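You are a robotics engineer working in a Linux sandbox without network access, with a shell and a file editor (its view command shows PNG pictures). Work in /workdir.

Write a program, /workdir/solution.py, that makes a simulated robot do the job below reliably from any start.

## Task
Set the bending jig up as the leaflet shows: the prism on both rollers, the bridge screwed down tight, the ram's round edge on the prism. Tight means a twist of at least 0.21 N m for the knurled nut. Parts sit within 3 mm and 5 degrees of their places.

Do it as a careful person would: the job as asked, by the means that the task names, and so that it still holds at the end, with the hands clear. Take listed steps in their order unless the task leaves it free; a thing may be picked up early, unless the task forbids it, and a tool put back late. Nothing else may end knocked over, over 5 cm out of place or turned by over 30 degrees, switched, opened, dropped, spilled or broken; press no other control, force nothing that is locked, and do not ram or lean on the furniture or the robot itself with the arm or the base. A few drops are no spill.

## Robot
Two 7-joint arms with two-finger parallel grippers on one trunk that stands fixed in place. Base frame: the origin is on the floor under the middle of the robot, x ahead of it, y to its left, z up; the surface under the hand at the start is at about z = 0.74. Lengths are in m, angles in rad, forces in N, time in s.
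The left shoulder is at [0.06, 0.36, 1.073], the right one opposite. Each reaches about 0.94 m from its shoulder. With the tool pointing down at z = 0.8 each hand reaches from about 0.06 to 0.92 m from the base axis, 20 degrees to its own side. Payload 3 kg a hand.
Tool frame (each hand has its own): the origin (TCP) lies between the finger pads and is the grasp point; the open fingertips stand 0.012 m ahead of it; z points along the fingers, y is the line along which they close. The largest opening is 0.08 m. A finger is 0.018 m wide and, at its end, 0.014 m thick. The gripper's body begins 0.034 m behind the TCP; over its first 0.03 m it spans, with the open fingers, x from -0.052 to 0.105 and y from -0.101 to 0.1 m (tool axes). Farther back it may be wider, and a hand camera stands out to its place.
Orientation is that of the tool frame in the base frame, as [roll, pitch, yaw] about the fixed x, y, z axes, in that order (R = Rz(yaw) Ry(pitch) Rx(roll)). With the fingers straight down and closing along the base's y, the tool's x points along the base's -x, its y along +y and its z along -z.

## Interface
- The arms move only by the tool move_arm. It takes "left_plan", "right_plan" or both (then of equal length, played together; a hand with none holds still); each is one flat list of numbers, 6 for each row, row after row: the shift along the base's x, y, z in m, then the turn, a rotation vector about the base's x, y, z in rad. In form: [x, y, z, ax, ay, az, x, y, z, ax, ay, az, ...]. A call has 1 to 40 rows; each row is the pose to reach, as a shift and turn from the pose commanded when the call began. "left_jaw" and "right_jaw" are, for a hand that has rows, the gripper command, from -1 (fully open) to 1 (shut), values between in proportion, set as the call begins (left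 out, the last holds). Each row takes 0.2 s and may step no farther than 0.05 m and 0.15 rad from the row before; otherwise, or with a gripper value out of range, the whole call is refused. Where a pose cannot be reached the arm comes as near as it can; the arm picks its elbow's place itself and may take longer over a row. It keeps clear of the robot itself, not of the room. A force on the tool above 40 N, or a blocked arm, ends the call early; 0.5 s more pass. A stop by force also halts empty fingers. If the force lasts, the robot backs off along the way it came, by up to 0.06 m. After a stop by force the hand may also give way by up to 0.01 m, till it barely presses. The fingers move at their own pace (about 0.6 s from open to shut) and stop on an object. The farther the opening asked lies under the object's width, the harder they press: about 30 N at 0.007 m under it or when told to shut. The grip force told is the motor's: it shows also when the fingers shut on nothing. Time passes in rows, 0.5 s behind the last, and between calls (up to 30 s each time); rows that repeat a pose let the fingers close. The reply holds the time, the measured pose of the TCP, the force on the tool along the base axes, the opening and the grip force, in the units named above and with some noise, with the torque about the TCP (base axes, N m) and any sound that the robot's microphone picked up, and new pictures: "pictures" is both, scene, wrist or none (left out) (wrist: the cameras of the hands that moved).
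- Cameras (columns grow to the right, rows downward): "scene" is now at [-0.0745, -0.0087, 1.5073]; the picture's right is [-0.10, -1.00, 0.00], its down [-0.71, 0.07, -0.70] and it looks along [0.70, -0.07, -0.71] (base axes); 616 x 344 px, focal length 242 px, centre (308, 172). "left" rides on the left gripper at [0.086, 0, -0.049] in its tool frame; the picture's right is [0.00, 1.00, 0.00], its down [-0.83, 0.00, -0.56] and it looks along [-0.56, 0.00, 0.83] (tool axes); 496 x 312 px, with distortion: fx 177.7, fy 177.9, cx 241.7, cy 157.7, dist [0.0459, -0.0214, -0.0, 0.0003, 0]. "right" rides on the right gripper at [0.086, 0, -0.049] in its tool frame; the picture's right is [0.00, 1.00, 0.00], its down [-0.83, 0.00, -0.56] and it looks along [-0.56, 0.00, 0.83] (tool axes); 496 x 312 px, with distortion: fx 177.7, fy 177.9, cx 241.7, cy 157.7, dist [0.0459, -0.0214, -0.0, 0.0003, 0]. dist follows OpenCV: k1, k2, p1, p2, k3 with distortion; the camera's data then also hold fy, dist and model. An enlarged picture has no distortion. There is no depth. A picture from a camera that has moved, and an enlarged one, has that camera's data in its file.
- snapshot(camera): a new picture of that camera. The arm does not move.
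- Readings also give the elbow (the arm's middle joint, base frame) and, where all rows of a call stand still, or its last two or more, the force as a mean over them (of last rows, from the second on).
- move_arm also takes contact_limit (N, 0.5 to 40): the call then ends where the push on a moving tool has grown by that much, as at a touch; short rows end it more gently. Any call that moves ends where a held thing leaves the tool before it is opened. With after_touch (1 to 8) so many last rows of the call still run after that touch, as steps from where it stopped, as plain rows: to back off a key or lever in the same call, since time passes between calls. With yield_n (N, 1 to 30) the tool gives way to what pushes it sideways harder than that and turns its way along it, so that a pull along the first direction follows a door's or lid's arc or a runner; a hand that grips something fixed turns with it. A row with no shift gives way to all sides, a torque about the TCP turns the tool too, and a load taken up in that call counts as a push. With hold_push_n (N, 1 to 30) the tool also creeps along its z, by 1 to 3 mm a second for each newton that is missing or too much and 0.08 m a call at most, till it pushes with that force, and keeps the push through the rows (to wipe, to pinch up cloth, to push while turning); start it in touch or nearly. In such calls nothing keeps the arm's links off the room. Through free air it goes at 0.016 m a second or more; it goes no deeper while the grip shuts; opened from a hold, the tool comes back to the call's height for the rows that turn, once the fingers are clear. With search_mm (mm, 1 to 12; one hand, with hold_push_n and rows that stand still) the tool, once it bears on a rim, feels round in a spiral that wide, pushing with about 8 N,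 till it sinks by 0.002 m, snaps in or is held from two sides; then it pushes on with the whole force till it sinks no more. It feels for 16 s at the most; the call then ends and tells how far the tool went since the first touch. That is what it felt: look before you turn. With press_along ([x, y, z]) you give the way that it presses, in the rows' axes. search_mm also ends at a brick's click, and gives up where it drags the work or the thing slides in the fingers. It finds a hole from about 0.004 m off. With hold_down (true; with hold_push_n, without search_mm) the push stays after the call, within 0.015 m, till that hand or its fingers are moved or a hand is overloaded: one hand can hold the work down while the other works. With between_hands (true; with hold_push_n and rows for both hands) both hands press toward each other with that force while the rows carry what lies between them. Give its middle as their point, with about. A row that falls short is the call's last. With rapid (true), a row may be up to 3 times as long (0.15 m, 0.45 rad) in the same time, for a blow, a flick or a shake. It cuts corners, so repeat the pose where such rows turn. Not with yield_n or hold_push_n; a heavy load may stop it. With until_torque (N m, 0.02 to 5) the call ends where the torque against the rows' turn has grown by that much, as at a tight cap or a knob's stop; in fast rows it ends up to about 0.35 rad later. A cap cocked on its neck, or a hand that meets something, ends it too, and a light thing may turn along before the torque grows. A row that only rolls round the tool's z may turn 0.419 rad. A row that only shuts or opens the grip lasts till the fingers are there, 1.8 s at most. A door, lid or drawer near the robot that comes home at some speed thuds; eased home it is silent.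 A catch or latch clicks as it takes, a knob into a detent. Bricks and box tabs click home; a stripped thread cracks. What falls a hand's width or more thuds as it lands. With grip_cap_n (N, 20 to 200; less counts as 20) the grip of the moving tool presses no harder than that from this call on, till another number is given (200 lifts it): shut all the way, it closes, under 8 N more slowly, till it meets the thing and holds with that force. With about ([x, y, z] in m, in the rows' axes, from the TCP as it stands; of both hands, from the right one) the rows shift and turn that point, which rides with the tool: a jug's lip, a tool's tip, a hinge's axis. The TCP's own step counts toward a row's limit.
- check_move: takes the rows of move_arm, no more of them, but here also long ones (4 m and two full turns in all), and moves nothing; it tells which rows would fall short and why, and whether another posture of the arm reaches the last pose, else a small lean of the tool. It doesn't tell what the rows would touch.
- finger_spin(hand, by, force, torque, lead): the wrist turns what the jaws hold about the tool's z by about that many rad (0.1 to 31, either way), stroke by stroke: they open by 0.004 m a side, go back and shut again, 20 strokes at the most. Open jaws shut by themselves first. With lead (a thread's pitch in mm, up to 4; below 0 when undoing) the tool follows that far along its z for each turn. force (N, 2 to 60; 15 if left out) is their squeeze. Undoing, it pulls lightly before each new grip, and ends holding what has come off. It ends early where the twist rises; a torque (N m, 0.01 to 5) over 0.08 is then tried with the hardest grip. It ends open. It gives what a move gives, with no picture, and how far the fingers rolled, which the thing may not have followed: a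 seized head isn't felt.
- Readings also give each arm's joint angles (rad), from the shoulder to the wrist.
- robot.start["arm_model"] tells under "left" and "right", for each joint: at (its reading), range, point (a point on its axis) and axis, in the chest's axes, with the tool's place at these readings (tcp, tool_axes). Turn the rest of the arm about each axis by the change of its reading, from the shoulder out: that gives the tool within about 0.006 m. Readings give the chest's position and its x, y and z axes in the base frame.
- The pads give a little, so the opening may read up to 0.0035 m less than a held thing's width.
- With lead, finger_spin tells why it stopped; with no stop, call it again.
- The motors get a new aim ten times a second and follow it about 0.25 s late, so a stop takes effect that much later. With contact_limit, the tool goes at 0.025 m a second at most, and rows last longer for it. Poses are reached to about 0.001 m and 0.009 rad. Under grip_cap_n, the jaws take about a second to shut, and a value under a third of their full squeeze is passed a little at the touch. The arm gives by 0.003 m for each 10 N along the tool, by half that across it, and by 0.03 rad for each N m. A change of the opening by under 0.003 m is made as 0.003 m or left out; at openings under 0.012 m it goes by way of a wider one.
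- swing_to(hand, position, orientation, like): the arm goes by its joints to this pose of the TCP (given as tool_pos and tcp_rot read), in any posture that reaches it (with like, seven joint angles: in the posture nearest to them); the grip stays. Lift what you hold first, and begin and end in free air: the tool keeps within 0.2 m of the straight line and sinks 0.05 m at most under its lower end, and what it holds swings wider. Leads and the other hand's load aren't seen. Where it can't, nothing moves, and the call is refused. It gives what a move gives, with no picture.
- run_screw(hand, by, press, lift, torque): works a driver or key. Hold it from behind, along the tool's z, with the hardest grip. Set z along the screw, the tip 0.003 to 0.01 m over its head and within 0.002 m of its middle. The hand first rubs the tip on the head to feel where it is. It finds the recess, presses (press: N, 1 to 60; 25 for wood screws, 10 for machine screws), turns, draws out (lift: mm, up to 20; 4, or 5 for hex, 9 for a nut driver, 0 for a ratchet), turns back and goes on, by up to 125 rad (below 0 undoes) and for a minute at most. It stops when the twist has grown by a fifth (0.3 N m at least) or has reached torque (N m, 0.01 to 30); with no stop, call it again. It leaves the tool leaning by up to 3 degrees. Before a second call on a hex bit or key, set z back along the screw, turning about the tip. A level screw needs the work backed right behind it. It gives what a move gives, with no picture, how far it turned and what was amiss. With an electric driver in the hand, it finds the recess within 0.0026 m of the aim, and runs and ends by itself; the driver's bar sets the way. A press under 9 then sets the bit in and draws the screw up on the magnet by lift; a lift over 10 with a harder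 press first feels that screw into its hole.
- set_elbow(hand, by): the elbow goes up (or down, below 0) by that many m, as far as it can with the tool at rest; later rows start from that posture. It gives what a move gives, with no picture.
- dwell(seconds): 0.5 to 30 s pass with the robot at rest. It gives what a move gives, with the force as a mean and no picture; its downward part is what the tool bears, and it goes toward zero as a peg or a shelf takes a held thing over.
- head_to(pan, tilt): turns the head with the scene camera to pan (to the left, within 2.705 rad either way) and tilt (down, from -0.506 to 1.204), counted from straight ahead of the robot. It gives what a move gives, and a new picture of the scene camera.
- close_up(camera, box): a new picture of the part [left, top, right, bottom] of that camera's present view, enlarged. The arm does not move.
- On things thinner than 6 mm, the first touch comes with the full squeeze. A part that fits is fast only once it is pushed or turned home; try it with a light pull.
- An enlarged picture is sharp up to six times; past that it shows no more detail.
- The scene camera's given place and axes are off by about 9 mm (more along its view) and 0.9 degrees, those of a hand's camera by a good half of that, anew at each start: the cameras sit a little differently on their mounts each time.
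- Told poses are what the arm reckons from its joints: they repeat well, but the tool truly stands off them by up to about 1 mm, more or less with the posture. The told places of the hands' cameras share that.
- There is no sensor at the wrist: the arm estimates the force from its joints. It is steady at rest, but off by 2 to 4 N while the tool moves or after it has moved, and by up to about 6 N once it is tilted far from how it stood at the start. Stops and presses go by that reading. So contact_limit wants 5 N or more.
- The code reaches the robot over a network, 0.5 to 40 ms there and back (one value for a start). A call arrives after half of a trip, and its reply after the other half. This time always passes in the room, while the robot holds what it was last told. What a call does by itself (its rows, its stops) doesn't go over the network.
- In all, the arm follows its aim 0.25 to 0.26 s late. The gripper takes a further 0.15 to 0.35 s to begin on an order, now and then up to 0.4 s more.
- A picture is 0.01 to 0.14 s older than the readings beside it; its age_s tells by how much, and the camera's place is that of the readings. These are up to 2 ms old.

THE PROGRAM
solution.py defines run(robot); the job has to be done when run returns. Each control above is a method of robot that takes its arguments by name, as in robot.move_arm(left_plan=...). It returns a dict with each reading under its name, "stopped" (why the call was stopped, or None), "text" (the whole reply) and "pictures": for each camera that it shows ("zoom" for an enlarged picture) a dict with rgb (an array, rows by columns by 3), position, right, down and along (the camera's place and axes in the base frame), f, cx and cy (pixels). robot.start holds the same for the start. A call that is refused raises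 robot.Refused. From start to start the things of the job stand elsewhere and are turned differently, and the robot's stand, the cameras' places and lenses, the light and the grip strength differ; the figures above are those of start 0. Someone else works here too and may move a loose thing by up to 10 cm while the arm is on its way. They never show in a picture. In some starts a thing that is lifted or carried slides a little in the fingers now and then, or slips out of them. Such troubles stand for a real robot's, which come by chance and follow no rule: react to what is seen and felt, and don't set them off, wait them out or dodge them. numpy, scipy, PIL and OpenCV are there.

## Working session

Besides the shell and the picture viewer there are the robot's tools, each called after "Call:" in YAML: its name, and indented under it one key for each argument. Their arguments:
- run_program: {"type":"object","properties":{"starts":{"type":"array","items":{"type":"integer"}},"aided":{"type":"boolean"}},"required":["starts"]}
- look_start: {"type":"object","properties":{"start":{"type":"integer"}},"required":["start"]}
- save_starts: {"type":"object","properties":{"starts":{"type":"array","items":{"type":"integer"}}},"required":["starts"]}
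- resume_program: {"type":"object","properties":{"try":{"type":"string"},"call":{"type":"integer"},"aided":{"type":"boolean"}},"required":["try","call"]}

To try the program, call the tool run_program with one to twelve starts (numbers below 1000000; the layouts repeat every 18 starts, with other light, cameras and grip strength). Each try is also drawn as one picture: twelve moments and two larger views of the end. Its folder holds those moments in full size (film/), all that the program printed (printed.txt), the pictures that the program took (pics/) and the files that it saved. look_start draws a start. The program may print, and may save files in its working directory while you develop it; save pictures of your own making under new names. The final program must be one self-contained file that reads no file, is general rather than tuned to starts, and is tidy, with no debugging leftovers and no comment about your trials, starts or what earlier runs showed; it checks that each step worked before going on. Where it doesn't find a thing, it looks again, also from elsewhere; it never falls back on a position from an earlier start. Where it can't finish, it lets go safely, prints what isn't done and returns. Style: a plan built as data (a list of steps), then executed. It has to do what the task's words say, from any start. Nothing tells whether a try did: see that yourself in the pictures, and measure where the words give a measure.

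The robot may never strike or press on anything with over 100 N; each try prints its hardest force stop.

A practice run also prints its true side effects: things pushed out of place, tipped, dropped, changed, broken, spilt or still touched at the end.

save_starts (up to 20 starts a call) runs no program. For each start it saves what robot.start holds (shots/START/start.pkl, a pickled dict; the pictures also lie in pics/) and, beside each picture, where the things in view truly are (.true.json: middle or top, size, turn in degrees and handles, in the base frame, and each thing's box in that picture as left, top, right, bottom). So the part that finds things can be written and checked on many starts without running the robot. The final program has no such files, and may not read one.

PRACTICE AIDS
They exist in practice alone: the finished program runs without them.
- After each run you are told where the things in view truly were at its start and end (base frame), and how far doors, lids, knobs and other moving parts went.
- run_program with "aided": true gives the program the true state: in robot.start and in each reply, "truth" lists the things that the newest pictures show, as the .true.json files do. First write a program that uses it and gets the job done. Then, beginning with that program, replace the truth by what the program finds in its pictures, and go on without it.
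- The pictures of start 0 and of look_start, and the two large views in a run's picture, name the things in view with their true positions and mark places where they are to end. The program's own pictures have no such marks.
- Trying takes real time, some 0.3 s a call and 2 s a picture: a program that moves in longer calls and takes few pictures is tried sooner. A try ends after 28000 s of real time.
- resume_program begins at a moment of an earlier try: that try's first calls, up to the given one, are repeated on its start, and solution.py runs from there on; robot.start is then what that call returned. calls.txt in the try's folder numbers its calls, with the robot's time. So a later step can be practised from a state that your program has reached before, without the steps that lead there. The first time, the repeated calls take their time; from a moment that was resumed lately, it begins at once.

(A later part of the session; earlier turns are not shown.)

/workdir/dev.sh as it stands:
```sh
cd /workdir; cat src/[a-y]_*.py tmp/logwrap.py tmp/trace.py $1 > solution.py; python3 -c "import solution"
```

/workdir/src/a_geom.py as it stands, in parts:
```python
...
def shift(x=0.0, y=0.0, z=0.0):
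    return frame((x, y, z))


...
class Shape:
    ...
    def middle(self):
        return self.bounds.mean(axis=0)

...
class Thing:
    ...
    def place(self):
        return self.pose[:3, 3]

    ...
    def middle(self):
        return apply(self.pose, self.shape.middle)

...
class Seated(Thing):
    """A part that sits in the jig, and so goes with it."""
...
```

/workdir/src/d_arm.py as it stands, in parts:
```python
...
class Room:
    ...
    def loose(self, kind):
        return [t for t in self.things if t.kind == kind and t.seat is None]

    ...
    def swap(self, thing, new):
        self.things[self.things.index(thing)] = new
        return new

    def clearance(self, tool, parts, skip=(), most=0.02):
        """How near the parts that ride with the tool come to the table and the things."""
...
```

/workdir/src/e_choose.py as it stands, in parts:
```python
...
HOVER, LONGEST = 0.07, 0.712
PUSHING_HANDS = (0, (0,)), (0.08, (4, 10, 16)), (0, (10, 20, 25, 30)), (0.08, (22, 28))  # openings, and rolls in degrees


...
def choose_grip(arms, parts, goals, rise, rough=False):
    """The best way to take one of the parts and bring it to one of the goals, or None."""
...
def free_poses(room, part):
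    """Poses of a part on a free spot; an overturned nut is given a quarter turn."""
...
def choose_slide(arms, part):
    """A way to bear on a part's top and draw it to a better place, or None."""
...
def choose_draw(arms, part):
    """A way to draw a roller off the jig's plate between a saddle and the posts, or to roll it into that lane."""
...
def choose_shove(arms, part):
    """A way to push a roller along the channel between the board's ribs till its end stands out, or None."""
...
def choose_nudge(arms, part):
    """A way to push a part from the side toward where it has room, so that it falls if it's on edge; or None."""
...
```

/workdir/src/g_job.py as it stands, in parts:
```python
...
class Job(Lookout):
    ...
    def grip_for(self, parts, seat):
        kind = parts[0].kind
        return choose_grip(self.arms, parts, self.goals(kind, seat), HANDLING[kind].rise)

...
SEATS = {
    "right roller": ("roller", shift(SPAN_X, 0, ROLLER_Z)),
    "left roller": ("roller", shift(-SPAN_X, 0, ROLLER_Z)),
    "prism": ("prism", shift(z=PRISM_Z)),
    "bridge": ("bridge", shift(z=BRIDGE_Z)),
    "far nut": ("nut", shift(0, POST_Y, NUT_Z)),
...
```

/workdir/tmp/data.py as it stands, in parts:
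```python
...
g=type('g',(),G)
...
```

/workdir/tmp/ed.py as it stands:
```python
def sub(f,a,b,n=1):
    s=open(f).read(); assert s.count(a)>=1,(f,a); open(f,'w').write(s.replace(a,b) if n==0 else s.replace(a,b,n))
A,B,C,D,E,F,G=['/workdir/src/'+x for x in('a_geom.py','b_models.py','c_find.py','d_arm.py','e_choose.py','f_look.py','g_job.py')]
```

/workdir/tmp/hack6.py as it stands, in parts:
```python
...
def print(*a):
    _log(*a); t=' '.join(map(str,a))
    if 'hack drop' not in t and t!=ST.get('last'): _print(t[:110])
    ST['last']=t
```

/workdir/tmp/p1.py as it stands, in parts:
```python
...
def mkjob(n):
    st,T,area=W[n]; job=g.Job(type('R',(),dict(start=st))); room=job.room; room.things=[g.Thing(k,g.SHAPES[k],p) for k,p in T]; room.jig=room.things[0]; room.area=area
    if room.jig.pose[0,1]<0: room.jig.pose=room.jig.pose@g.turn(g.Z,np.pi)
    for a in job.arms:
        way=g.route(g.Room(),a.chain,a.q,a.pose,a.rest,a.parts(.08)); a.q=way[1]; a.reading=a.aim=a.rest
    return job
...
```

```bash
cd /workdir/tmp && cat > mc.py <<'EOF'
from p1 import *
def one(job,part):
    room,arms=job.room,job.arms
    c=g.choose_grip(arms,[part],g.free_poses(room,part),0.05,True) or g.choose_draw(arms,part) or g.choose_slide(arms,part) or g.choose_shove(arms,part) or g.choose_nudge(arms,part)
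    if c: part.pose=c.goal
    return c and ('R' if c.width else 'o' if c.opening else 's' if c.bears else 'n')
def trial(job,part,seat):
    s=''
    for _ in range(6):
        if job.grip_for([part],seat): return s+'.'
        c=one(job,part)
        if not c: break
        s+=c
    return s+'X'
N=int(sys.argv[1]); tot=0; bad=0
for n in [int(a) for a in sys.argv[2:]]:
    rng=np.random.default_rng(n); job=mkjob(n); room=job.room; t0=time.time(); out=[]
    seats=list(g.SEATS.values())
    for k,(kind,seat) in enumerate(seats):
        parts=room.loose(kind); c=job.grip_for(parts,seat); part=c.part if c else parts[0]; first=part.pose; res=[]
        for _ in range(N*(kind!='roller')*(1+(kind=='nut'))):
            for _ in range(50):
                a,d=rng.uniform(0,6.28),rng.uniform(0.06,0.1)
                part.pose=g.shift(d*np.cos(a),d*np.sin(a))@first if kind!='nut' else g.shift(first[0,3]+d*np.cos(a),first[1,3]+d*np.sin(a),g.LEVEL)
                if room.clearance(g.shift(z=0.006),[part],[part],0.006)>0.005 and (part.middle[:2]>room.area[0]+0.03).all() and (part.middle[:2]<room.area[1]-0.03).all(): break
            at=part.middle; r=trial(job,part,seat); tot+=1
            if r[-1]=='X': bad+=1; r+='(%.2f %.2f)'%tuple(at[:2])
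            res.append(r)
        part.pose=first; room.swap(part,g.Seated(kind,room.jig,seat))
        if res: out.append(kind[:3]+' '+''.join(res))
    print(n,'jig %.2f %.2f'%tuple(room.jig.place[:2]),' | '.join(out),'%.0fs'%(time.time()-t0),flush=True)
print(bad,'of',tot)
EOF
(OMP_NUM_THREADS=1 timeout 1500 python3 mc.py 4 0 1 2 3 4 5 6 7 8 > c1.txt & OMP_NUM_THREADS=1 timeout 1500 python3 mc.py 4 9 10 11 12 13 14 15 16 17 > c2.txt; wait); cat c1.txt c2.txt
```

```text
0 jig 0.76 -0.01 pri .... | bri .... | nut ........ | nut ........ | ram .... 8s
1 jig 0.71 0.04 pri .... | bri .... | nut ........ | nut ........ | ram .... 7s
2 jig 0.66 0.04 pri .... | bri .... | nut ........ | nut ........ | ram .... 8s
3 jig 0.66 -0.01 pri .... | bri .... | nut ........ | nut ........ | ram .... 8s
4 jig 0.66 -0.06 pri .... | bri .... | nut ........ | nut ........ | ram s.s.s.s. 11s
5 jig 0.76 -0.01 pri .... | bri R.R.s.R. | nut ........ | nut ........ | ram .... 10s
6 jig 0.76 -0.11 pri .... | bri .... | nut ........ | nut ...o....X(0.94 0.13) | ram s.R.s.. 8s
7 jig 0.66 -0.06 pri .... | bri .... | nut ........ | nut ........ | ram .R..R. 9s
8 jig 0.71 0.04 pri .... | bri .... | nut ........ | nut ........ | ram R.... 10s
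1 of 252
9 jig 0.71 0.09 pri .... | bri .... | nut ........ | nut ........ | ram R.... 10s
10 jig 0.66 -0.01 pri .... | bri .s... | nut ........ | nut ..s...... | ram .... 23s
11 jig 0.66 0.04 pri .... | bri .... | nut ........ | nut ........ | ram .... 8s
12 jig 0.71 0.04 pri .... | bri .... | nut ........ | nut ........ | ram X(1.00 -0.30)o.s.o. 9s
13 jig 0.61 -0.11 pri .... | bri .os..R. | nut ........ | nut ........ | ram .... 21s
14 jig 0.71 0.04 pri .... | bri R.R..s. | nut ........ | nut X(0.87 0.03)..X(0.79 0.05)X(0.79 0.02)X(0.85 0.05).o. | ram .... 124s
15 jig 0.71 -0.01 pri .... | bri .... | nut ........ | nut o...o.o.o.o.. | ram .... 53s
16 jig 0.71 0.04 pri .... | bri .... | nut ........ | nut ........ | ram .... 7s
17 jig 0.61 -0.01 pri .... | bri .... | nut ........ | nut ........ | ram .... 16s
5 of 252
```

```bash
cd /workdir && cat tmp/hack3.py; echo ------; cat tmp/hack1.py; echo -----; cat tmp/hack6.py
```

```text
import os
RNG=np.random.default_rng(int.from_bytes(os.urandom(4),'little')); ST=dict(left=None,count={})
_take=Job.take
def _take2(self,grip):
    key=len([t for t in self.room.things if t.seat is not None]); n=ST['count'].get(key,0)
    ST['key']=key; ST['left']=RNG.uniform(0.04,0.33) if n<2 and ST.get('real') else None
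    return _take(self,grip)
Job.take=_take2
_fetch=Job.fetch
def _fetch2(self,*a): ST['real']=True; return _fetch(self,*a)
Job.fetch=_fetch2
_move=Arm.move
def _move2(self,poses,gap=None,**o):
    if self.load is None or ST['left'] is None: return _move(self,poses,gap,**o)
    steps=np.cumsum([apart(a,b)[0] for a,b in zip([self.wanted]+poses,poses)])
    if steps[-1]<ST['left']: ST['left']-=steps[-1]; return _move(self,poses,gap,**o)
    k=int(np.searchsorted(steps,ST['left'])); ST['left']=None
    if np.linalg.norm((poses[k][:3,3]-self.room.jig.place)[:2])<0.075 or 'contact_limit' in o: return _move(self,poses,gap,**o)
    if k>1 and not _move(self,poses[:k-1],gap,**o): return False
    ST['count'][ST['key']]=ST['count'].get(ST['key'],0)+1
    _move(self,poses[max(k-1,0):k+3],self.width+0.02); _move(self,[self.wanted],0)
    _log('   [%d t=0] STOP hack: the held thing left the tool'%SPY[0].n); _p('move False HACK',self.load.kind,'at',_ds(poses[k]))
    self.stop='hack drop'; return False
Arm.move=_move2
PLAN[:]=[s for s in PLAN if 'screw' not in s.name]
def print(*a):
    _log(*a); t=' '.join(map(str,a))
    if 'hack drop' not in t and t!=ST.get('last'): _print(t[:110])
    ST['last']=t
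------

import os, re
# (frame, x, y, z of the underside, yaw of the roller's axis against the frame's x)
CASES=[('board',0,-0.035,0.021,24),('board',0.01,-0.047,0.021,2),('board',0.0,-0.003,0.021,3),('board',0.0,0.012,0.021,80),
       ('board',0.0,0.085,0.012,95),('board',0.0,0.083,0.012,2),('board',0.0,-0.035,0.021,62),('jig',0.0,0.0,0.03,5),
       ('snag',0.0028),('board',-0.02,-0.035,0.021,-15),('board',0.0,-0.055,0.022,40),('snag',-0.0028)]
STATE=dict(done=0,step=0)
def _case():
    k=int(pickle.loads(pickle.dumps(abs(hash(tuple(np.round(SPY[0].start['left_tool_pos'],4)))))))
    m=re.search(r'start(\d+)',os.getcwd()); k=int(m[1]) if m else k
    return CASES[(k+5*STATE['done'])%12]
_take=Job.take
def _take2(self,grip):
    ok=_take(self,grip); arm=grip.arm; c=_case()
    if ok and STATE['done']<=len(self.room.seated('roller')) and c[0]!='snag':
        base=self.room.loose(c[0])[0]; _p('HACK',c); STATE['done']+=1
        goals=base.pose@shift(*c[1:4])@turn(Z,deg(c[4]+90))@HANDLING['roller'].alike
        if c[0]=='jig': goals=base.pose@shift(0,0,0.06)@turn(Z,deg(c[4]+90))@HANDLING['roller'].alike
        ends=goals@inv(arm.load.pose); k=np.argmin(awkwardness(arm,ends))
        arm.travel(shift(z=0.07)@ends[k]); arm.go(ends[k],0.005,contact_limit=8); arm.jaws(0.02); arm.load=None
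        arm.go(shift(z=0.06)@arm.pose); raise Trouble('dropped by the hack')
    return ok
Job.take=_take2
_insert=Job.insert
def _insert2(self,arm,seat):
    c=_case()
    if c[0]=='snag' and STATE['done']<=len(self.room.seated('roller')):
        _p('HACK',c); STATE['done']+=1; self.aim(arm,seat)
        over=frame(c[1]*self.room.jig.pose[:3,1])@arm.wanted; arm.go(over); arm.go(shift(z=-0.012)@over,0.002,contact_limit=TOUCH); return
    _insert(self,arm,seat)
Job.insert=_insert2
PLAN[:]=[PLAN[0],PLAN[2],PLAN[3],PLAN[-1]]
-----

# drops a part over the jig from carrying height
import os, re
RNG=np.random.default_rng(int(re.search(r'start(\d+)',os.getcwd())[1]) if re.search(r'start(\d+)',os.getcwd()) else int.from_bytes(os.urandom(4),'little'))
ST=dict(done=0)
_carry=Job.carry
def _carry2(self,arm,goals,rise):
    if ST['done']<=len(self.room.seated('roller')) and rise!=0.05:
        ST['done']+=1
        k=next(placings(arm,arm.load,arm.width,goals,least=-0.002))[1]; end=goals[k]@inv(arm.load.pose)
        p=apply(self.room.jig.pose,(RNG.uniform(-0.06,0.06),RNG.uniform(-0.03,0.03),0.17))
        arm.travel(frame(p,rot(Z*RNG.uniform(-.4,.4))@end[:3,:3])); arm.jaws(0.02); arm.jaws(0)
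        _p('HACK drop at',np.round(apply(inv(self.room.jig.pose),p),3)); raise Trouble('hack drop')
    return _carry(self,arm,goals,rise)
Job.carry=_carry2
PLAN[:]=[PLAN[0],PLAN[2],PLAN[3],PLAN[-1]]
def print(*a):
    _log(*a); t=' '.join(map(str,a))
    if 'hack drop' not in t and t!=ST.get('last'): _print(t[:110])
    ST['last']=t
```

```bash
cd /workdir && awk 'length>120{print FILENAME":"FNR": "length}' src/*.py; cd tmp && python3 - <<'EOF'
from ed import *
sub(E,'''PUSHING_HANDS = (0, (0,)), (0.08, (4, 10, 16)), (0, (10, 20, 25, 30)), (0.08, (22, 28))  # openings, and rolls in degrees
''','''PUSHING_HANDS = (0, (0,)), (0.08, (4, 10, 16)), (0, (10, 20, 25, 30)), (0.08, (22, 28))  # opening, rolls in degrees
''')
EOF
cd .. && sh dev.sh tmp/hack3.py
```

```text
src/e_choose.py:6: 121
```

Call:
run_program:
  starts: [0,2,3,5,6,8,10,11,13,14,15,17]
  aided: true

```text
start 0: the program ran to its end; ended at 2492 s after 1407 calls; force stops 0; side effects: jig bridge was dropped, not set down; jig nut0 was dropped, not set down; jig nut1 was dropped, not set down; picture: runs/048_start0/film.png
truly, at the start (base frame, m): support roller middle [0.646, 0.282, 0.761], turned -101.0 degrees; support roller middle [0.635, 0.222, 0.761], turned -101.0 degrees; concrete prism middle [0.63, -0.34, 0.76], turned 69.0 degrees; blue bridge middle [0.751, -0.205, 0.749], turned 106.0 degrees; loading ram middle [0.535, -0.081, 0.75], turned -71.0 degrees; knurled nut middle [0.53, 0.081, 0.747], turned -88.0 degrees; knurled nut middle [0.815, 0.137, 0.747], turned 62.0 degrees; parts board middle [0.675, 0.245, 0.75], turned -101.0 degrees; wooden holder middle [0.793, -0.3, 0.754], turned -90.0 degrees; bending jig base middle [0.758, -0.01, 0.81], turned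 -90.0 degrees
truly, at the end (base frame, m): support roller middle [0.759, 0.04, 0.78], turned -90.0 degrees; concrete prism middle [0.758, -0.01, 0.805], turned 90.0 degrees; blue bridge middle [0.758, -0.01, 0.854], turned 90.0 degrees; loading ram middle [0.529, -0.079, 0.75], turned -150.0 degrees; knurled nut middle [0.806, -0.01, 0.878], turned -88.0 degrees; knurled nut middle [0.71, -0.01, 0.878], turned 32.0 degrees
lay the left roller in its saddle: the roller doesn't show well
stand the ram on the prism: the ram can't be taken where it lies
stand the ram on the prism: the ram can't be taken where it lies
Not done: stand the ram on the prism; take the hands clear

start 2: the program ran to its end; ended at 2845 s after 1657 calls; force stops 0; side effects: jig nut0 was dropped, not set down; jig nut1 was dropped, not set down; jig prism was dropped, not set down; jig bridge was dropped, not set down; picture: runs/048_start2/film.png
truly, at the start (base frame, m): support roller middle [0.586, 0.299, 0.761], turned -105.0 degrees; support roller middle [0.57, 0.239, 0.761], turned -105.0 degrees; concrete prism middle [0.431, -0.095, 0.76], turned 49.0 degrees; blue bridge middle [0.567, -0.286, 0.749], turned -65.0 degrees; loading ram middle [0.722, -0.158, 0.75], turned -151.0 degrees; knurled nut middle [0.652, 0.328, 0.752], turned 175.0 degrees; knurled nut middle [0.639, -0.097, 0.747], turned 94.0 degrees; parts board middle [0.612, 0.26, 0.75], turned -105.0 degrees; wooden holder middle [0.693, -0.25, 0.754], turned -90.0 degrees; bending jig base middle [0.658, 0.04, 0.81], turned -90.0 degrees; leaflet middle [0.853, 0.144, 0.873], turned -91.0 degrees
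truly, at the end (base frame, m): support roller middle [0.658, 0.089, 0.78], turned 90.0 degrees; concrete prism middle [0.659, 0.04, 0.805], turned 90.0 degrees; blue bridge middle [0.658, 0.04, 0.854], turned -90.0 degrees; loading ram middle [0.518, -0.199, 0.75], turned -165.0 degrees; knurled nut middle [0.706, 0.04, 0.878], turned -129.0 degrees; knurled nut middle [0.61, 0.04, 0.878], turned -46.0 degrees; parts board middle [0.613, 0.26, 0.75], turned -104.0 degrees
lay the left roller in its saddle: the roller isn't where it was
lay the left roller in its saddle: no roller is in sight
set a nut on the near post: the nut doesn't go in
stand the ram on the prism: the ram can't be taken where it lies
Not done: stand the ram on the prism; take the hands clear

start 3: the program ran to its end; ended at 916 s after 505 calls; force stops 0; side effects: none; picture: runs/048_start3/film.png
truly, at the start (base frame, m): support roller middle [0.526, 0.283, 0.761], turned -102.0 degrees; support roller middle [0.514, 0.223, 0.761], turned -102.0 degrees; concrete prism middle [0.467, -0.214, 0.76], turned 149.0 degrees; blue bridge middle [0.787, -0.173, 0.749], turned 37.0 degrees; loading ram middle [0.488, -0.067, 0.75], turned -2.0 degrees; knurled nut middle [0.53, -0.002, 0.747], turned 13.0 degrees; knurled nut middle [0.59, 0.284, 0.755], turned 22.0 degrees; parts board middle [0.554, 0.246, 0.75], turned -102.0 degrees; wooden holder middle [0.693, -0.3, 0.754], turned -90.0 degrees; bending jig base middle [0.658, -0.01, 0.81], turned -90.0 degrees
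truly, at the end (base frame, m): support roller middle [0.658, 0.039, 0.78], turned 90.0 degrees; support roller middle [0.658, -0.06, 0.78], turned 90.0 degrees; concrete prism middle [0.657, -0.01, 0.805], turned -90.0 degrees; blue bridge middle [0.72, -0.116, 0.79], turned 52.0 degrees; loading ram middle [0.488, -0.067, 0.75], turned -2.0 degrees; knurled nut middle [0.49, 0.048, 0.747], turned 15.0 degrees; knurled nut middle [0.59, 0.284, 0.755], turned 22.0 degrees; parts board middle [0.554, 0.245, 0.75], turned -102.0 degrees; wooden holder middle [0.693, -0.3, 0.754], turned -90.0 degrees
lay the left roller in its saddle: the roller didn't come up (stopped in row 4 (left hand): the held thing lef
lay the prism on the rollers: the right arm stopped on its way (stopped in row 6 (right hand): the held thing 
lay the prism on the rollers: the prism didn't come up (stopped in row 7 (right hand): the held thing left the
set the bridge on the posts: the bridge isn't where it was
set the bridge on the posts: no bridge is in sight
set the bridge on the posts: the bridge isn't where it was
set the bridge on the posts: no bridge is in sight
Not done: set the bridge on the posts; set a nut on the far post; set a nut on the near post; stand the ram on

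start 5: the program ran to its end; ended at 699 s after 373 calls; force stops 0; side effects: none; picture: runs/048_start5/film.png
truly, at the start (base frame, m): support roller middle [0.774, 0.224, 0.761], turned -94.0 degrees; support roller middle [0.769, 0.163, 0.761], turned -94.0 degrees; concrete prism middle [0.623, -0.276, 0.76], turned -85.0 degrees; blue bridge middle [0.878, -0.119, 0.749], turned 8.0 degrees; loading ram middle [0.59, -0.121, 0.75], turned -36.0 degrees; knurled nut middle [0.654, 0.012, 0.747], turned 81.0 degrees; knurled nut middle [0.606, 0.184, 0.747], turned 161.0 degrees; bending jig base middle [0.758, -0.01, 0.81], turned -90.0 degrees; wooden holder middle [0.793, -0.3, 0.754], turned -90.0 degrees
truly, at the end (base frame, m): support roller middle [0.763, 0.049, 0.776], turned -111.0 degrees; support roller middle [0.758, -0.061, 0.78], turned -90.0 degrees; concrete prism middle [0.623, -0.276, 0.76], turned -85.0 degrees; blue bridge middle [0.468, -0.24, 0.749], turned -75.0 degrees; loading ram middle [0.59, -0.121, 0.75], turned -36.0 degrees; knurled nut middle [0.654, 0.012, 0.747], turned 81.0 degrees; knurled nut middle [0.606, 0.184, 0.747], turned 161.0 degrees
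lay the left roller in its saddle: the roller can't be taken where it lies
lay the left roller in its saddle: the roller isn't where it was
lay the left roller in its saddle: no roller is in sight
lay the left roller in its saddle: the roller isn't where it was
lay the left roller in its saddle: no roller is in sight
Not done: lay the left roller in its saddle; lay the prism on the rollers; set the bridge on the posts; set a

start 6: the program ran to its end; ended at 2526 s after 1437 calls; force stops 0; side effects: jig nut1 was dropped, not set down; jig bridge was dropped, not set down; picture: runs/048_start6/film.png
truly, at the start (base frame, m): support roller middle [0.725, 0.157, 0.761], turned -87.0 degrees; support roller middle [0.728, 0.095, 0.761], turned -87.0 degrees; concrete prism middle [0.623, -0.101, 0.76], turned -78.0 degrees; blue bridge middle [0.548, -0.275, 0.749], turned -138.0 degrees; loading ram middle [0.812, -0.295, 0.75], turned 126.0 degrees; knurled nut middle [0.845, 0.143, 0.75], turned -76.0 degrees; knurled nut middle [0.632, 0.077, 0.747], turned 93.0 degrees; bending jig base middle [0.758, -0.11, 0.81], turned -90.0 degrees; wooden holder middle [0.793, -0.4, 0.754], turned -90.0 degrees; parts board middle [0.761, 0.128, 0.75], turned -87.0 degrees
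truly, at the end (base frame, m): concrete prism middle [0.758, -0.11, 0.805], turned -90.0 degrees; blue bridge middle [0.757, -0.11, 0.854], turned -90.0 degrees; loading ram middle [0.614, -0.342, 0.75], turned 180.0 degrees; knurled nut middle [0.71, -0.11, 0.878], turned -180.0 degrees; knurled nut middle [0.806, -0.11, 0.878], turned 79.0 degrees
stand the ram on the prism: the ram can't be taken where it lies
Not done: stand the ram on the prism; take the hands clear

start 8: the program ran to its end; ended at 2505 s after 1419 calls; force stops 0; side effects: jig prism was dropped, not set down; jig nut0 was dropped, not set down; picture: runs/048_start8/film.png
truly, at the start (base frame, m): support roller middle [0.689, 0.294, 0.761], turned -89.0 degrees; support roller middle [0.69, 0.233, 0.761], turned -89.0 degrees; concrete prism middle [0.599, -0.202, 0.76], turned 32.0 degrees; blue bridge middle [0.781, -0.147, 0.749], turned 57.0 degrees; loading ram middle [0.569, -0.064, 0.75], turned 59.0 degrees; knurled nut middle [0.533, 0.306, 0.747], turned 119.0 degrees; knurled nut middle [0.851, 0.27, 0.747], turned -29.0 degrees; wooden holder middle [0.743, -0.25, 0.754], turned -90.0 degrees; bending jig base middle [0.708, 0.04, 0.81], turned -90.0 degrees
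truly, at the end (base frame, m): support roller middle [0.709, 0.09, 0.78], turned -90.0 degrees; concrete prism middle [0.708, 0.039, 0.805], turned 90.0 degrees; blue bridge middle [0.708, 0.04, 0.854], turned 90.0 degrees; loading ram middle [0.5, -0.061, 0.75], turned 91.0 degrees; knurled nut middle [0.756, 0.04, 0.878], turned 156.0 degrees; knurled nut middle [0.66, 0.04, 0.878], turned -60.0 degrees
stand the ram on the prism: the ram can't be taken where it lies
Not done: stand the ram on the prism; take the hands clear

start 10: the program ran to its end; ended at 1939 s after 1130 calls; force stops 0; side effects: jig prism was dropped, not set down; jig bridge was dropped, not set down; picture: runs/048_start10/film.png
truly, at the start (base frame, m): support roller middle [0.645, 0.287, 0.761], turned -103.0 degrees; support roller middle [0.632, 0.227, 0.761], turned -103.0 degrees; concrete prism middle [0.498, -0.177, 0.76], turned 72.0 degrees; blue bridge middle [0.633, -0.182, 0.749], turned 80.0 degrees; loading ram middle [0.668, -0.413, 0.75], turned 95.0 degrees; knurled nut middle [0.462, 0.264, 0.747], turned -79.0 degrees; knurled nut middle [0.712, 0.119, 0.747], turned -12.0 degrees; parts board middle [0.673, 0.249, 0.75], turned -103.0 degrees; wooden holder middle [0.693, -0.3, 0.754], turned -90.0 degrees; bending jig base middle [0.658, -0.01, 0.81], turned -90.0 degrees; leaflet middle [0.91, 0.015, 0.873], turned -94.0 degrees
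truly, at the end (base frame, m): support roller middle [0.659, -0.06, 0.78], turned -90.0 degrees; support roller middle [0.659, 0.04, 0.78], turned 90.0 degrees; concrete prism middle [0.658, -0.01, 0.805], turned 90.0 degrees; blue bridge middle [0.623, -0.227, 0.756], turned -75.0 degrees; loading ram middle [0.668, -0.413, 0.75], turned 95.0 degrees; knurled nut middle [0.462, 0.264, 0.747], turned -79.0 degrees; knurled nut middle [0.712, 0.119, 0.747], turned -12.0 degrees; wooden holder middle [0.693, -0.3, 0.754], turned -90.0 degrees; parts board middle [0.673, 0.25, 0.75], turned -103.0 degrees
set the bridge on the posts: the bridge can't be taken where it lies
Not done: set the bridge on the posts; set a nut on the far post; set a nut on the near post; stand the ram on

start 11: the program ran to its end; ended at 2738 s after 1430 calls; force stops 0; side effects: jig prism was dropped, not set down; jig nut1 was dropped, not set down; jig bridge was dropped, not set down; picture: runs/048_start11/film.png
truly, at the start (base frame, m): support roller middle [0.689, 0.335, 0.761], turned -104.0 degrees; support roller middle [0.674, 0.275, 0.761], turned -104.0 degrees; concrete prism middle [0.792, 0.023, 0.76], turned 111.0 degrees; blue bridge middle [0.716, -0.121, 0.749], turned -76.0 degrees; loading ram middle [0.597, -0.335, 0.75], turned -39.0 degrees; knurled nut middle [0.537, 0.05, 0.747], turned 152.0 degrees; knurled nut middle [0.544, 0.228, 0.747], turned 129.0 degrees; wooden holder middle [0.693, -0.25, 0.754], turned -90.0 degrees; bending jig base middle [0.658, 0.04, 0.81], turned -90.0 degrees; parts board middle [0.715, 0.296, 0.75], turned -104.0 degrees
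truly, at the end (base frame, m): support roller middle [0.659, 0.09, 0.78], turned 90.0 degrees; concrete prism middle [0.657, 0.041, 0.805], turned 90.0 degrees; blue bridge middle [0.658, 0.04, 0.854], turned -90.0 degrees; loading ram middle [0.518, -0.34, 0.75], turned 180.0 degrees; knurled nut middle [0.706, 0.04, 0.878], turned 170.0 degrees; knurled nut middle [0.61, 0.04, 0.878], turned -138.0 degrees
bring the parts within reach: the prism doesn't show in the left hand
set a nut on the far post: the nut didn't come up (stopped in row 8 (left hand): the held thing left the tool;
set a nut on the far post: the left arm stopped on its way (stopped in row 4 (left hand): the held thing left 
set a nut on the far post: the nut didn't come up (stopped in row 8 (left hand): the held thing left the tool;
set a nut on the far post: the left arm stopped on its way (stopped in row 3 (left hand): the held thing left 
set a nut on the near post: the nut didn't come up (stopped in row 4 (left hand): the held thing left the tool
set a nut on the near post: the nut didn't come up (stopped in row 8 (left hand): the held thing left the tool
set a nut on the near post: the left arm stopped on its way (stopped in row 22 (left hand): the held thing lef
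stand the ram on the prism: the ram didn't come up (stopped in row 7 (right hand): the held thing left the too
stand the ram on the prism: the ram didn't come up (stopped in row 6 (right hand): the held thing left the too
stand the ram on the prism: the right arm stopped on its way (stopped in row 4 (right hand): the held thing le
stand the ram on the prism: the ram can't be taken where it lies
Not done: stand the ram on the prism; take the hands clear

start 13: the program ran to its end; ended at 2975 s after 1703 calls; force stops 0; side effects: jig bridge was dropped, not set down; jig nut1 was dropped, not set down; picture: runs/048_start13/film.png
truly, at the start (base frame, m): support roller middle [0.639, 0.202, 0.761], turned -111.0 degrees; support roller middle [0.618, 0.144, 0.761], turned -111.0 degrees; concrete prism middle [0.418, -0.047, 0.76], turned 154.0 degrees; blue bridge middle [0.737, -0.137, 0.749], turned -160.0 degrees; loading ram middle [0.453, -0.319, 0.75], turned -176.0 degrees; knurled nut middle [0.521, 0.054, 0.747], turned 125.0 degrees; knurled nut middle [0.688, 0.019, 0.747], turned -96.0 degrees; parts board middle [0.661, 0.161, 0.75], turned -111.0 degrees; bending jig base middle [0.608, -0.11, 0.81], turned -90.0 degrees; wooden holder middle [0.643, -0.4, 0.754], turned -90.0 degrees; leaflet middle [0.899, -0.098, 0.873], turned -89.0 degrees
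truly, at the end (base frame, m): support roller middle [0.608, -0.06, 0.78], turned -90.0 degrees; support roller middle [0.609, -0.16, 0.78], turned -90.0 degrees; concrete prism middle [0.608, -0.11, 0.805], turned -90.0 degrees; blue bridge middle [0.608, -0.11, 0.854], turned -90.0 degrees; loading ram middle [0.461, -0.342, 0.75], turned 180.0 degrees; knurled nut middle [0.656, -0.11, 0.878], turned 126.0 degrees; knurled nut middle [0.56, -0.11, 0.878], turned 146.0 degrees; wooden holder middle [0.643, -0.4, 0.754], turned -90.0 degrees
stand the ram on the prism: the ram can't be taken where it lies
Not done: stand the ram on the prism; take the hands clear

start 14: the program ran to its end; ended at 2560 s after 1477 calls; force stops 0; side effects: jig nut0 was dropped, not set down; jig bridge was dropped, not set down; jig prism was dropped, not set down; picture: runs/048_start14/film.png
truly, at the start (base frame, m): support roller middle [0.731, 0.316, 0.761], turned -98.0 degrees; support roller middle [0.722, 0.255, 0.761], turned -98.0 degrees; concrete prism middle [0.506, -0.096, 0.76], turned 123.0 degrees; blue bridge middle [0.864, -0.193, 0.749], turned -3.0 degrees; loading ram middle [0.639, -0.319, 0.75], turned -131.0 degrees; knurled nut middle [0.831, 0.114, 0.747], turned 177.0 degrees; knurled nut middle [0.604, 0.397, 0.747], turned -58.0 degrees; wooden holder middle [0.743, -0.25, 0.754], turned -90.0 degrees; parts board middle [0.761, 0.281, 0.75], turned -98.0 degrees; bending jig base middle [0.708, 0.04, 0.81], turned -90.0 degrees
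truly, at the end (base frame, m): support roller middle [0.708, -0.01, 0.78], turned -89.0 degrees; support roller middle [0.708, 0.089, 0.78], turned -90.0 degrees; concrete prism middle [0.708, 0.04, 0.805], turned 90.0 degrees; blue bridge middle [0.708, 0.04, 0.854], turned -90.0 degrees; loading ram middle [0.559, -0.32, 0.75], turned 180.0 degrees; knurled nut middle [0.66, 0.04, 0.878], turned -47.0 degrees; knurled nut middle [0.756, 0.04, 0.878], turned -87.0 degrees
lay the left roller in its saddle: the roller isn't where it was
lay the left roller in its saddle: the roller doesn't show well
stand the ram on the prism: the ram can't be taken where it lies
stand the ram on the prism: the ram can't be taken where it lies
Not done: stand the ram on the prism; take the hands clear

start 15: the program ran to its end; ended at 2294 s after 1339 calls; force stops 0; side effects: jig prism was dropped, not set down; jig nut1 was dropped, not set down; picture: runs/048_start15/film.png
truly, at the start (base frame, m): support roller middle [0.717, 0.264, 0.761], turned -76.0 degrees; support roller middle [0.732, 0.205, 0.761], turned -76.0 degrees; concrete prism middle [0.543, -0.241, 0.76], turned -88.0 degrees; blue bridge middle [0.572, -0.057, 0.749], turned 17.0 degrees; loading ram middle [0.744, -0.391, 0.75], turned -13.0 degrees; knurled nut middle [0.811, -0.046, 0.747], turned 163.0 degrees; knurled nut middle [0.507, 0.163, 0.747], turned 148.0 degrees; wooden holder middle [0.743, -0.3, 0.754], turned -90.0 degrees; parts board middle [0.759, 0.243, 0.75], turned -76.0 degrees; bending jig base middle [0.708, -0.01, 0.81], turned -90.0 degrees
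truly, at the end (base frame, m): support roller middle [0.708, 0.039, 0.78], turned -90.0 degrees; concrete prism middle [0.708, -0.011, 0.805], turned -90.0 degrees; blue bridge middle [0.708, -0.01, 0.854], turned 90.0 degrees; loading ram middle [0.559, -0.342, 0.75], turned -180.0 degrees; knurled nut middle [0.756, -0.01, 0.878], turned 58.0 degrees; knurled nut middle [0.66, -0.01, 0.878], turned 136.0 degrees
stand the ram on the prism: the ram can't be taken where it lies
Not done: stand the ram on the prism; take the hands clear

start 17: the program ran to its end; ended at 2877 s after 1593 calls; force stops 0; side effects: jig bridge was dropped, not set down; jig nut1 was dropped, not set down; picture: runs/048_start17/film.png
truly, at the start (base frame, m): support roller middle [0.577, 0.252, 0.761], turned -91.0 degrees; support roller middle [0.576, 0.191, 0.761], turned -91.0 degrees; concrete prism middle [0.436, 0.056, 0.76], turned 107.0 degrees; blue bridge middle [0.407, -0.238, 0.749], turned 50.0 degrees; loading ram middle [0.509, -0.366, 0.75], turned -119.0 degrees; knurled nut middle [0.695, 0.28, 0.751], turned -84.0 degrees; knurled nut middle [0.433, 0.202, 0.747], turned 128.0 degrees; parts board middle [0.612, 0.221, 0.75], turned -91.0 degrees; wooden holder middle [0.643, -0.3, 0.754], turned -90.0 degrees; bending jig base middle [0.608, -0.01, 0.81], turned -90.0 degrees; leaflet middle [0.852, -0.054, 0.873], turned -105.0 degrees
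truly, at the end (base frame, m): support roller middle [0.608, 0.04, 0.78], turned -90.0 degrees; concrete prism middle [0.607, -0.01, 0.805], turned 90.0 degrees; blue bridge middle [0.608, -0.01, 0.854], turned 90.0 degrees; loading ram middle [0.46, -0.34, 0.75], turned -180.0 degrees; knurled nut middle [0.656, -0.01, 0.878], turned -108.0 degrees; knurled nut middle [0.56, -0.01, 0.878], turned 166.0 degrees; wooden holder middle [0.643, -0.3, 0.754], turned -90.0 degrees; parts board middle [0.612, 0.221, 0.75], turned -91.0 degrees
lay the left roller in its saddle: the roller doesn't show well
lay the left roller in its saddle: the roller isn't where it was
stand the ram on the prism: the ram can't be taken where it lies
Not done: stand the ram on the prism; take the hands clear
```

```bash
cd /workdir; ls; ls runs | tail -30; wc -l src/*.py; cat tmp/hack3.py
```

```text
base_dev.py
build.sh
dev.py
dev.sh
exp.sh
mont.py
pics
runs
shots
solution.py
src
start0
tmp
044_start166
044_start167
044_start168
044_start169
045_start170
045_start171
045_start172
045_start173
045_start174
045_start175
045_start176
045_start177
045_start178
045_start179
045_start185
045_start186
046_start177
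047_start177
048_start0
048_start10
048_start11
048_start13
048_start14
048_start15
048_start17
048_start2
048_start3
048_start5
048_start6
048_start8
   481 src/a_geom.py
   174 src/b_models.py
   200 src/c_find.py
   308 src/d_arm.py
   284 src/e_choose.py
   272 src/f_look.py
   367 src/g_job.py
  2086 total

import os
RNG=np.random.default_rng(int.from_bytes(os.urandom(4),'little')); ST=dict(left=None,count={})
_take=Job.take
def _take2(self,grip):
    key=len([t for t in self.room.things if t.seat is not None]); n=ST['count'].get(key,0)
    ST['key']=key; ST['left']=RNG.uniform(0.04,0.33) if n<2 and ST.get('real') else None
    return _take(self,grip)
Job.take=_take2
_fetch=Job.fetch
def _fetch2(self,*a): ST['real']=True; return _fetch(self,*a)
Job.fetch=_fetch2
_move=Arm.move
def _move2(self,poses,gap=None,**o):
    if self.load is None or ST['left'] is None: return _move(self,poses,gap,**o)
    steps=np.cumsum([apart(a,b)[0] for a,b in zip([self.wanted]+poses,poses)])
    if steps[-1]<ST['left']: ST['left']-=steps[-1]; return _move(self,poses,gap,**o)
    k=int(np.searchsorted(steps,ST['left'])); ST['left']=None
    if np.linalg.norm((poses[k][:3,3]-self.room.jig.place)[:2])<0.075 or 'contact_limit' in o: return _move(self,poses,gap,**o)
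    if k>1 and not _move(self,poses[:k-1],gap,**o): return False
    ST['count'][ST['key']]=ST['count'].get(ST['key'],0)+1
    _move(self,poses[max(k-1,0):k+3],self.width+0.02); _move(self,[self.wanted],0)
    _log('   [%d t=0] STOP hack: the held thing left the tool'%SPY[0].n); _p('move False HACK',self.load.kind,'at',_ds(poses[k]))
    self.stop='hack drop'; return False
Arm.move=_move2
PLAN[:]=[s for s in PLAN if 'screw' not in s.name]
def print(*a):
    _log(*a); t=' '.join(map(str,a))
    if 'hack drop' not in t and t!=ST.get('last'): _print(t[:110])
    ST['last']=t
```

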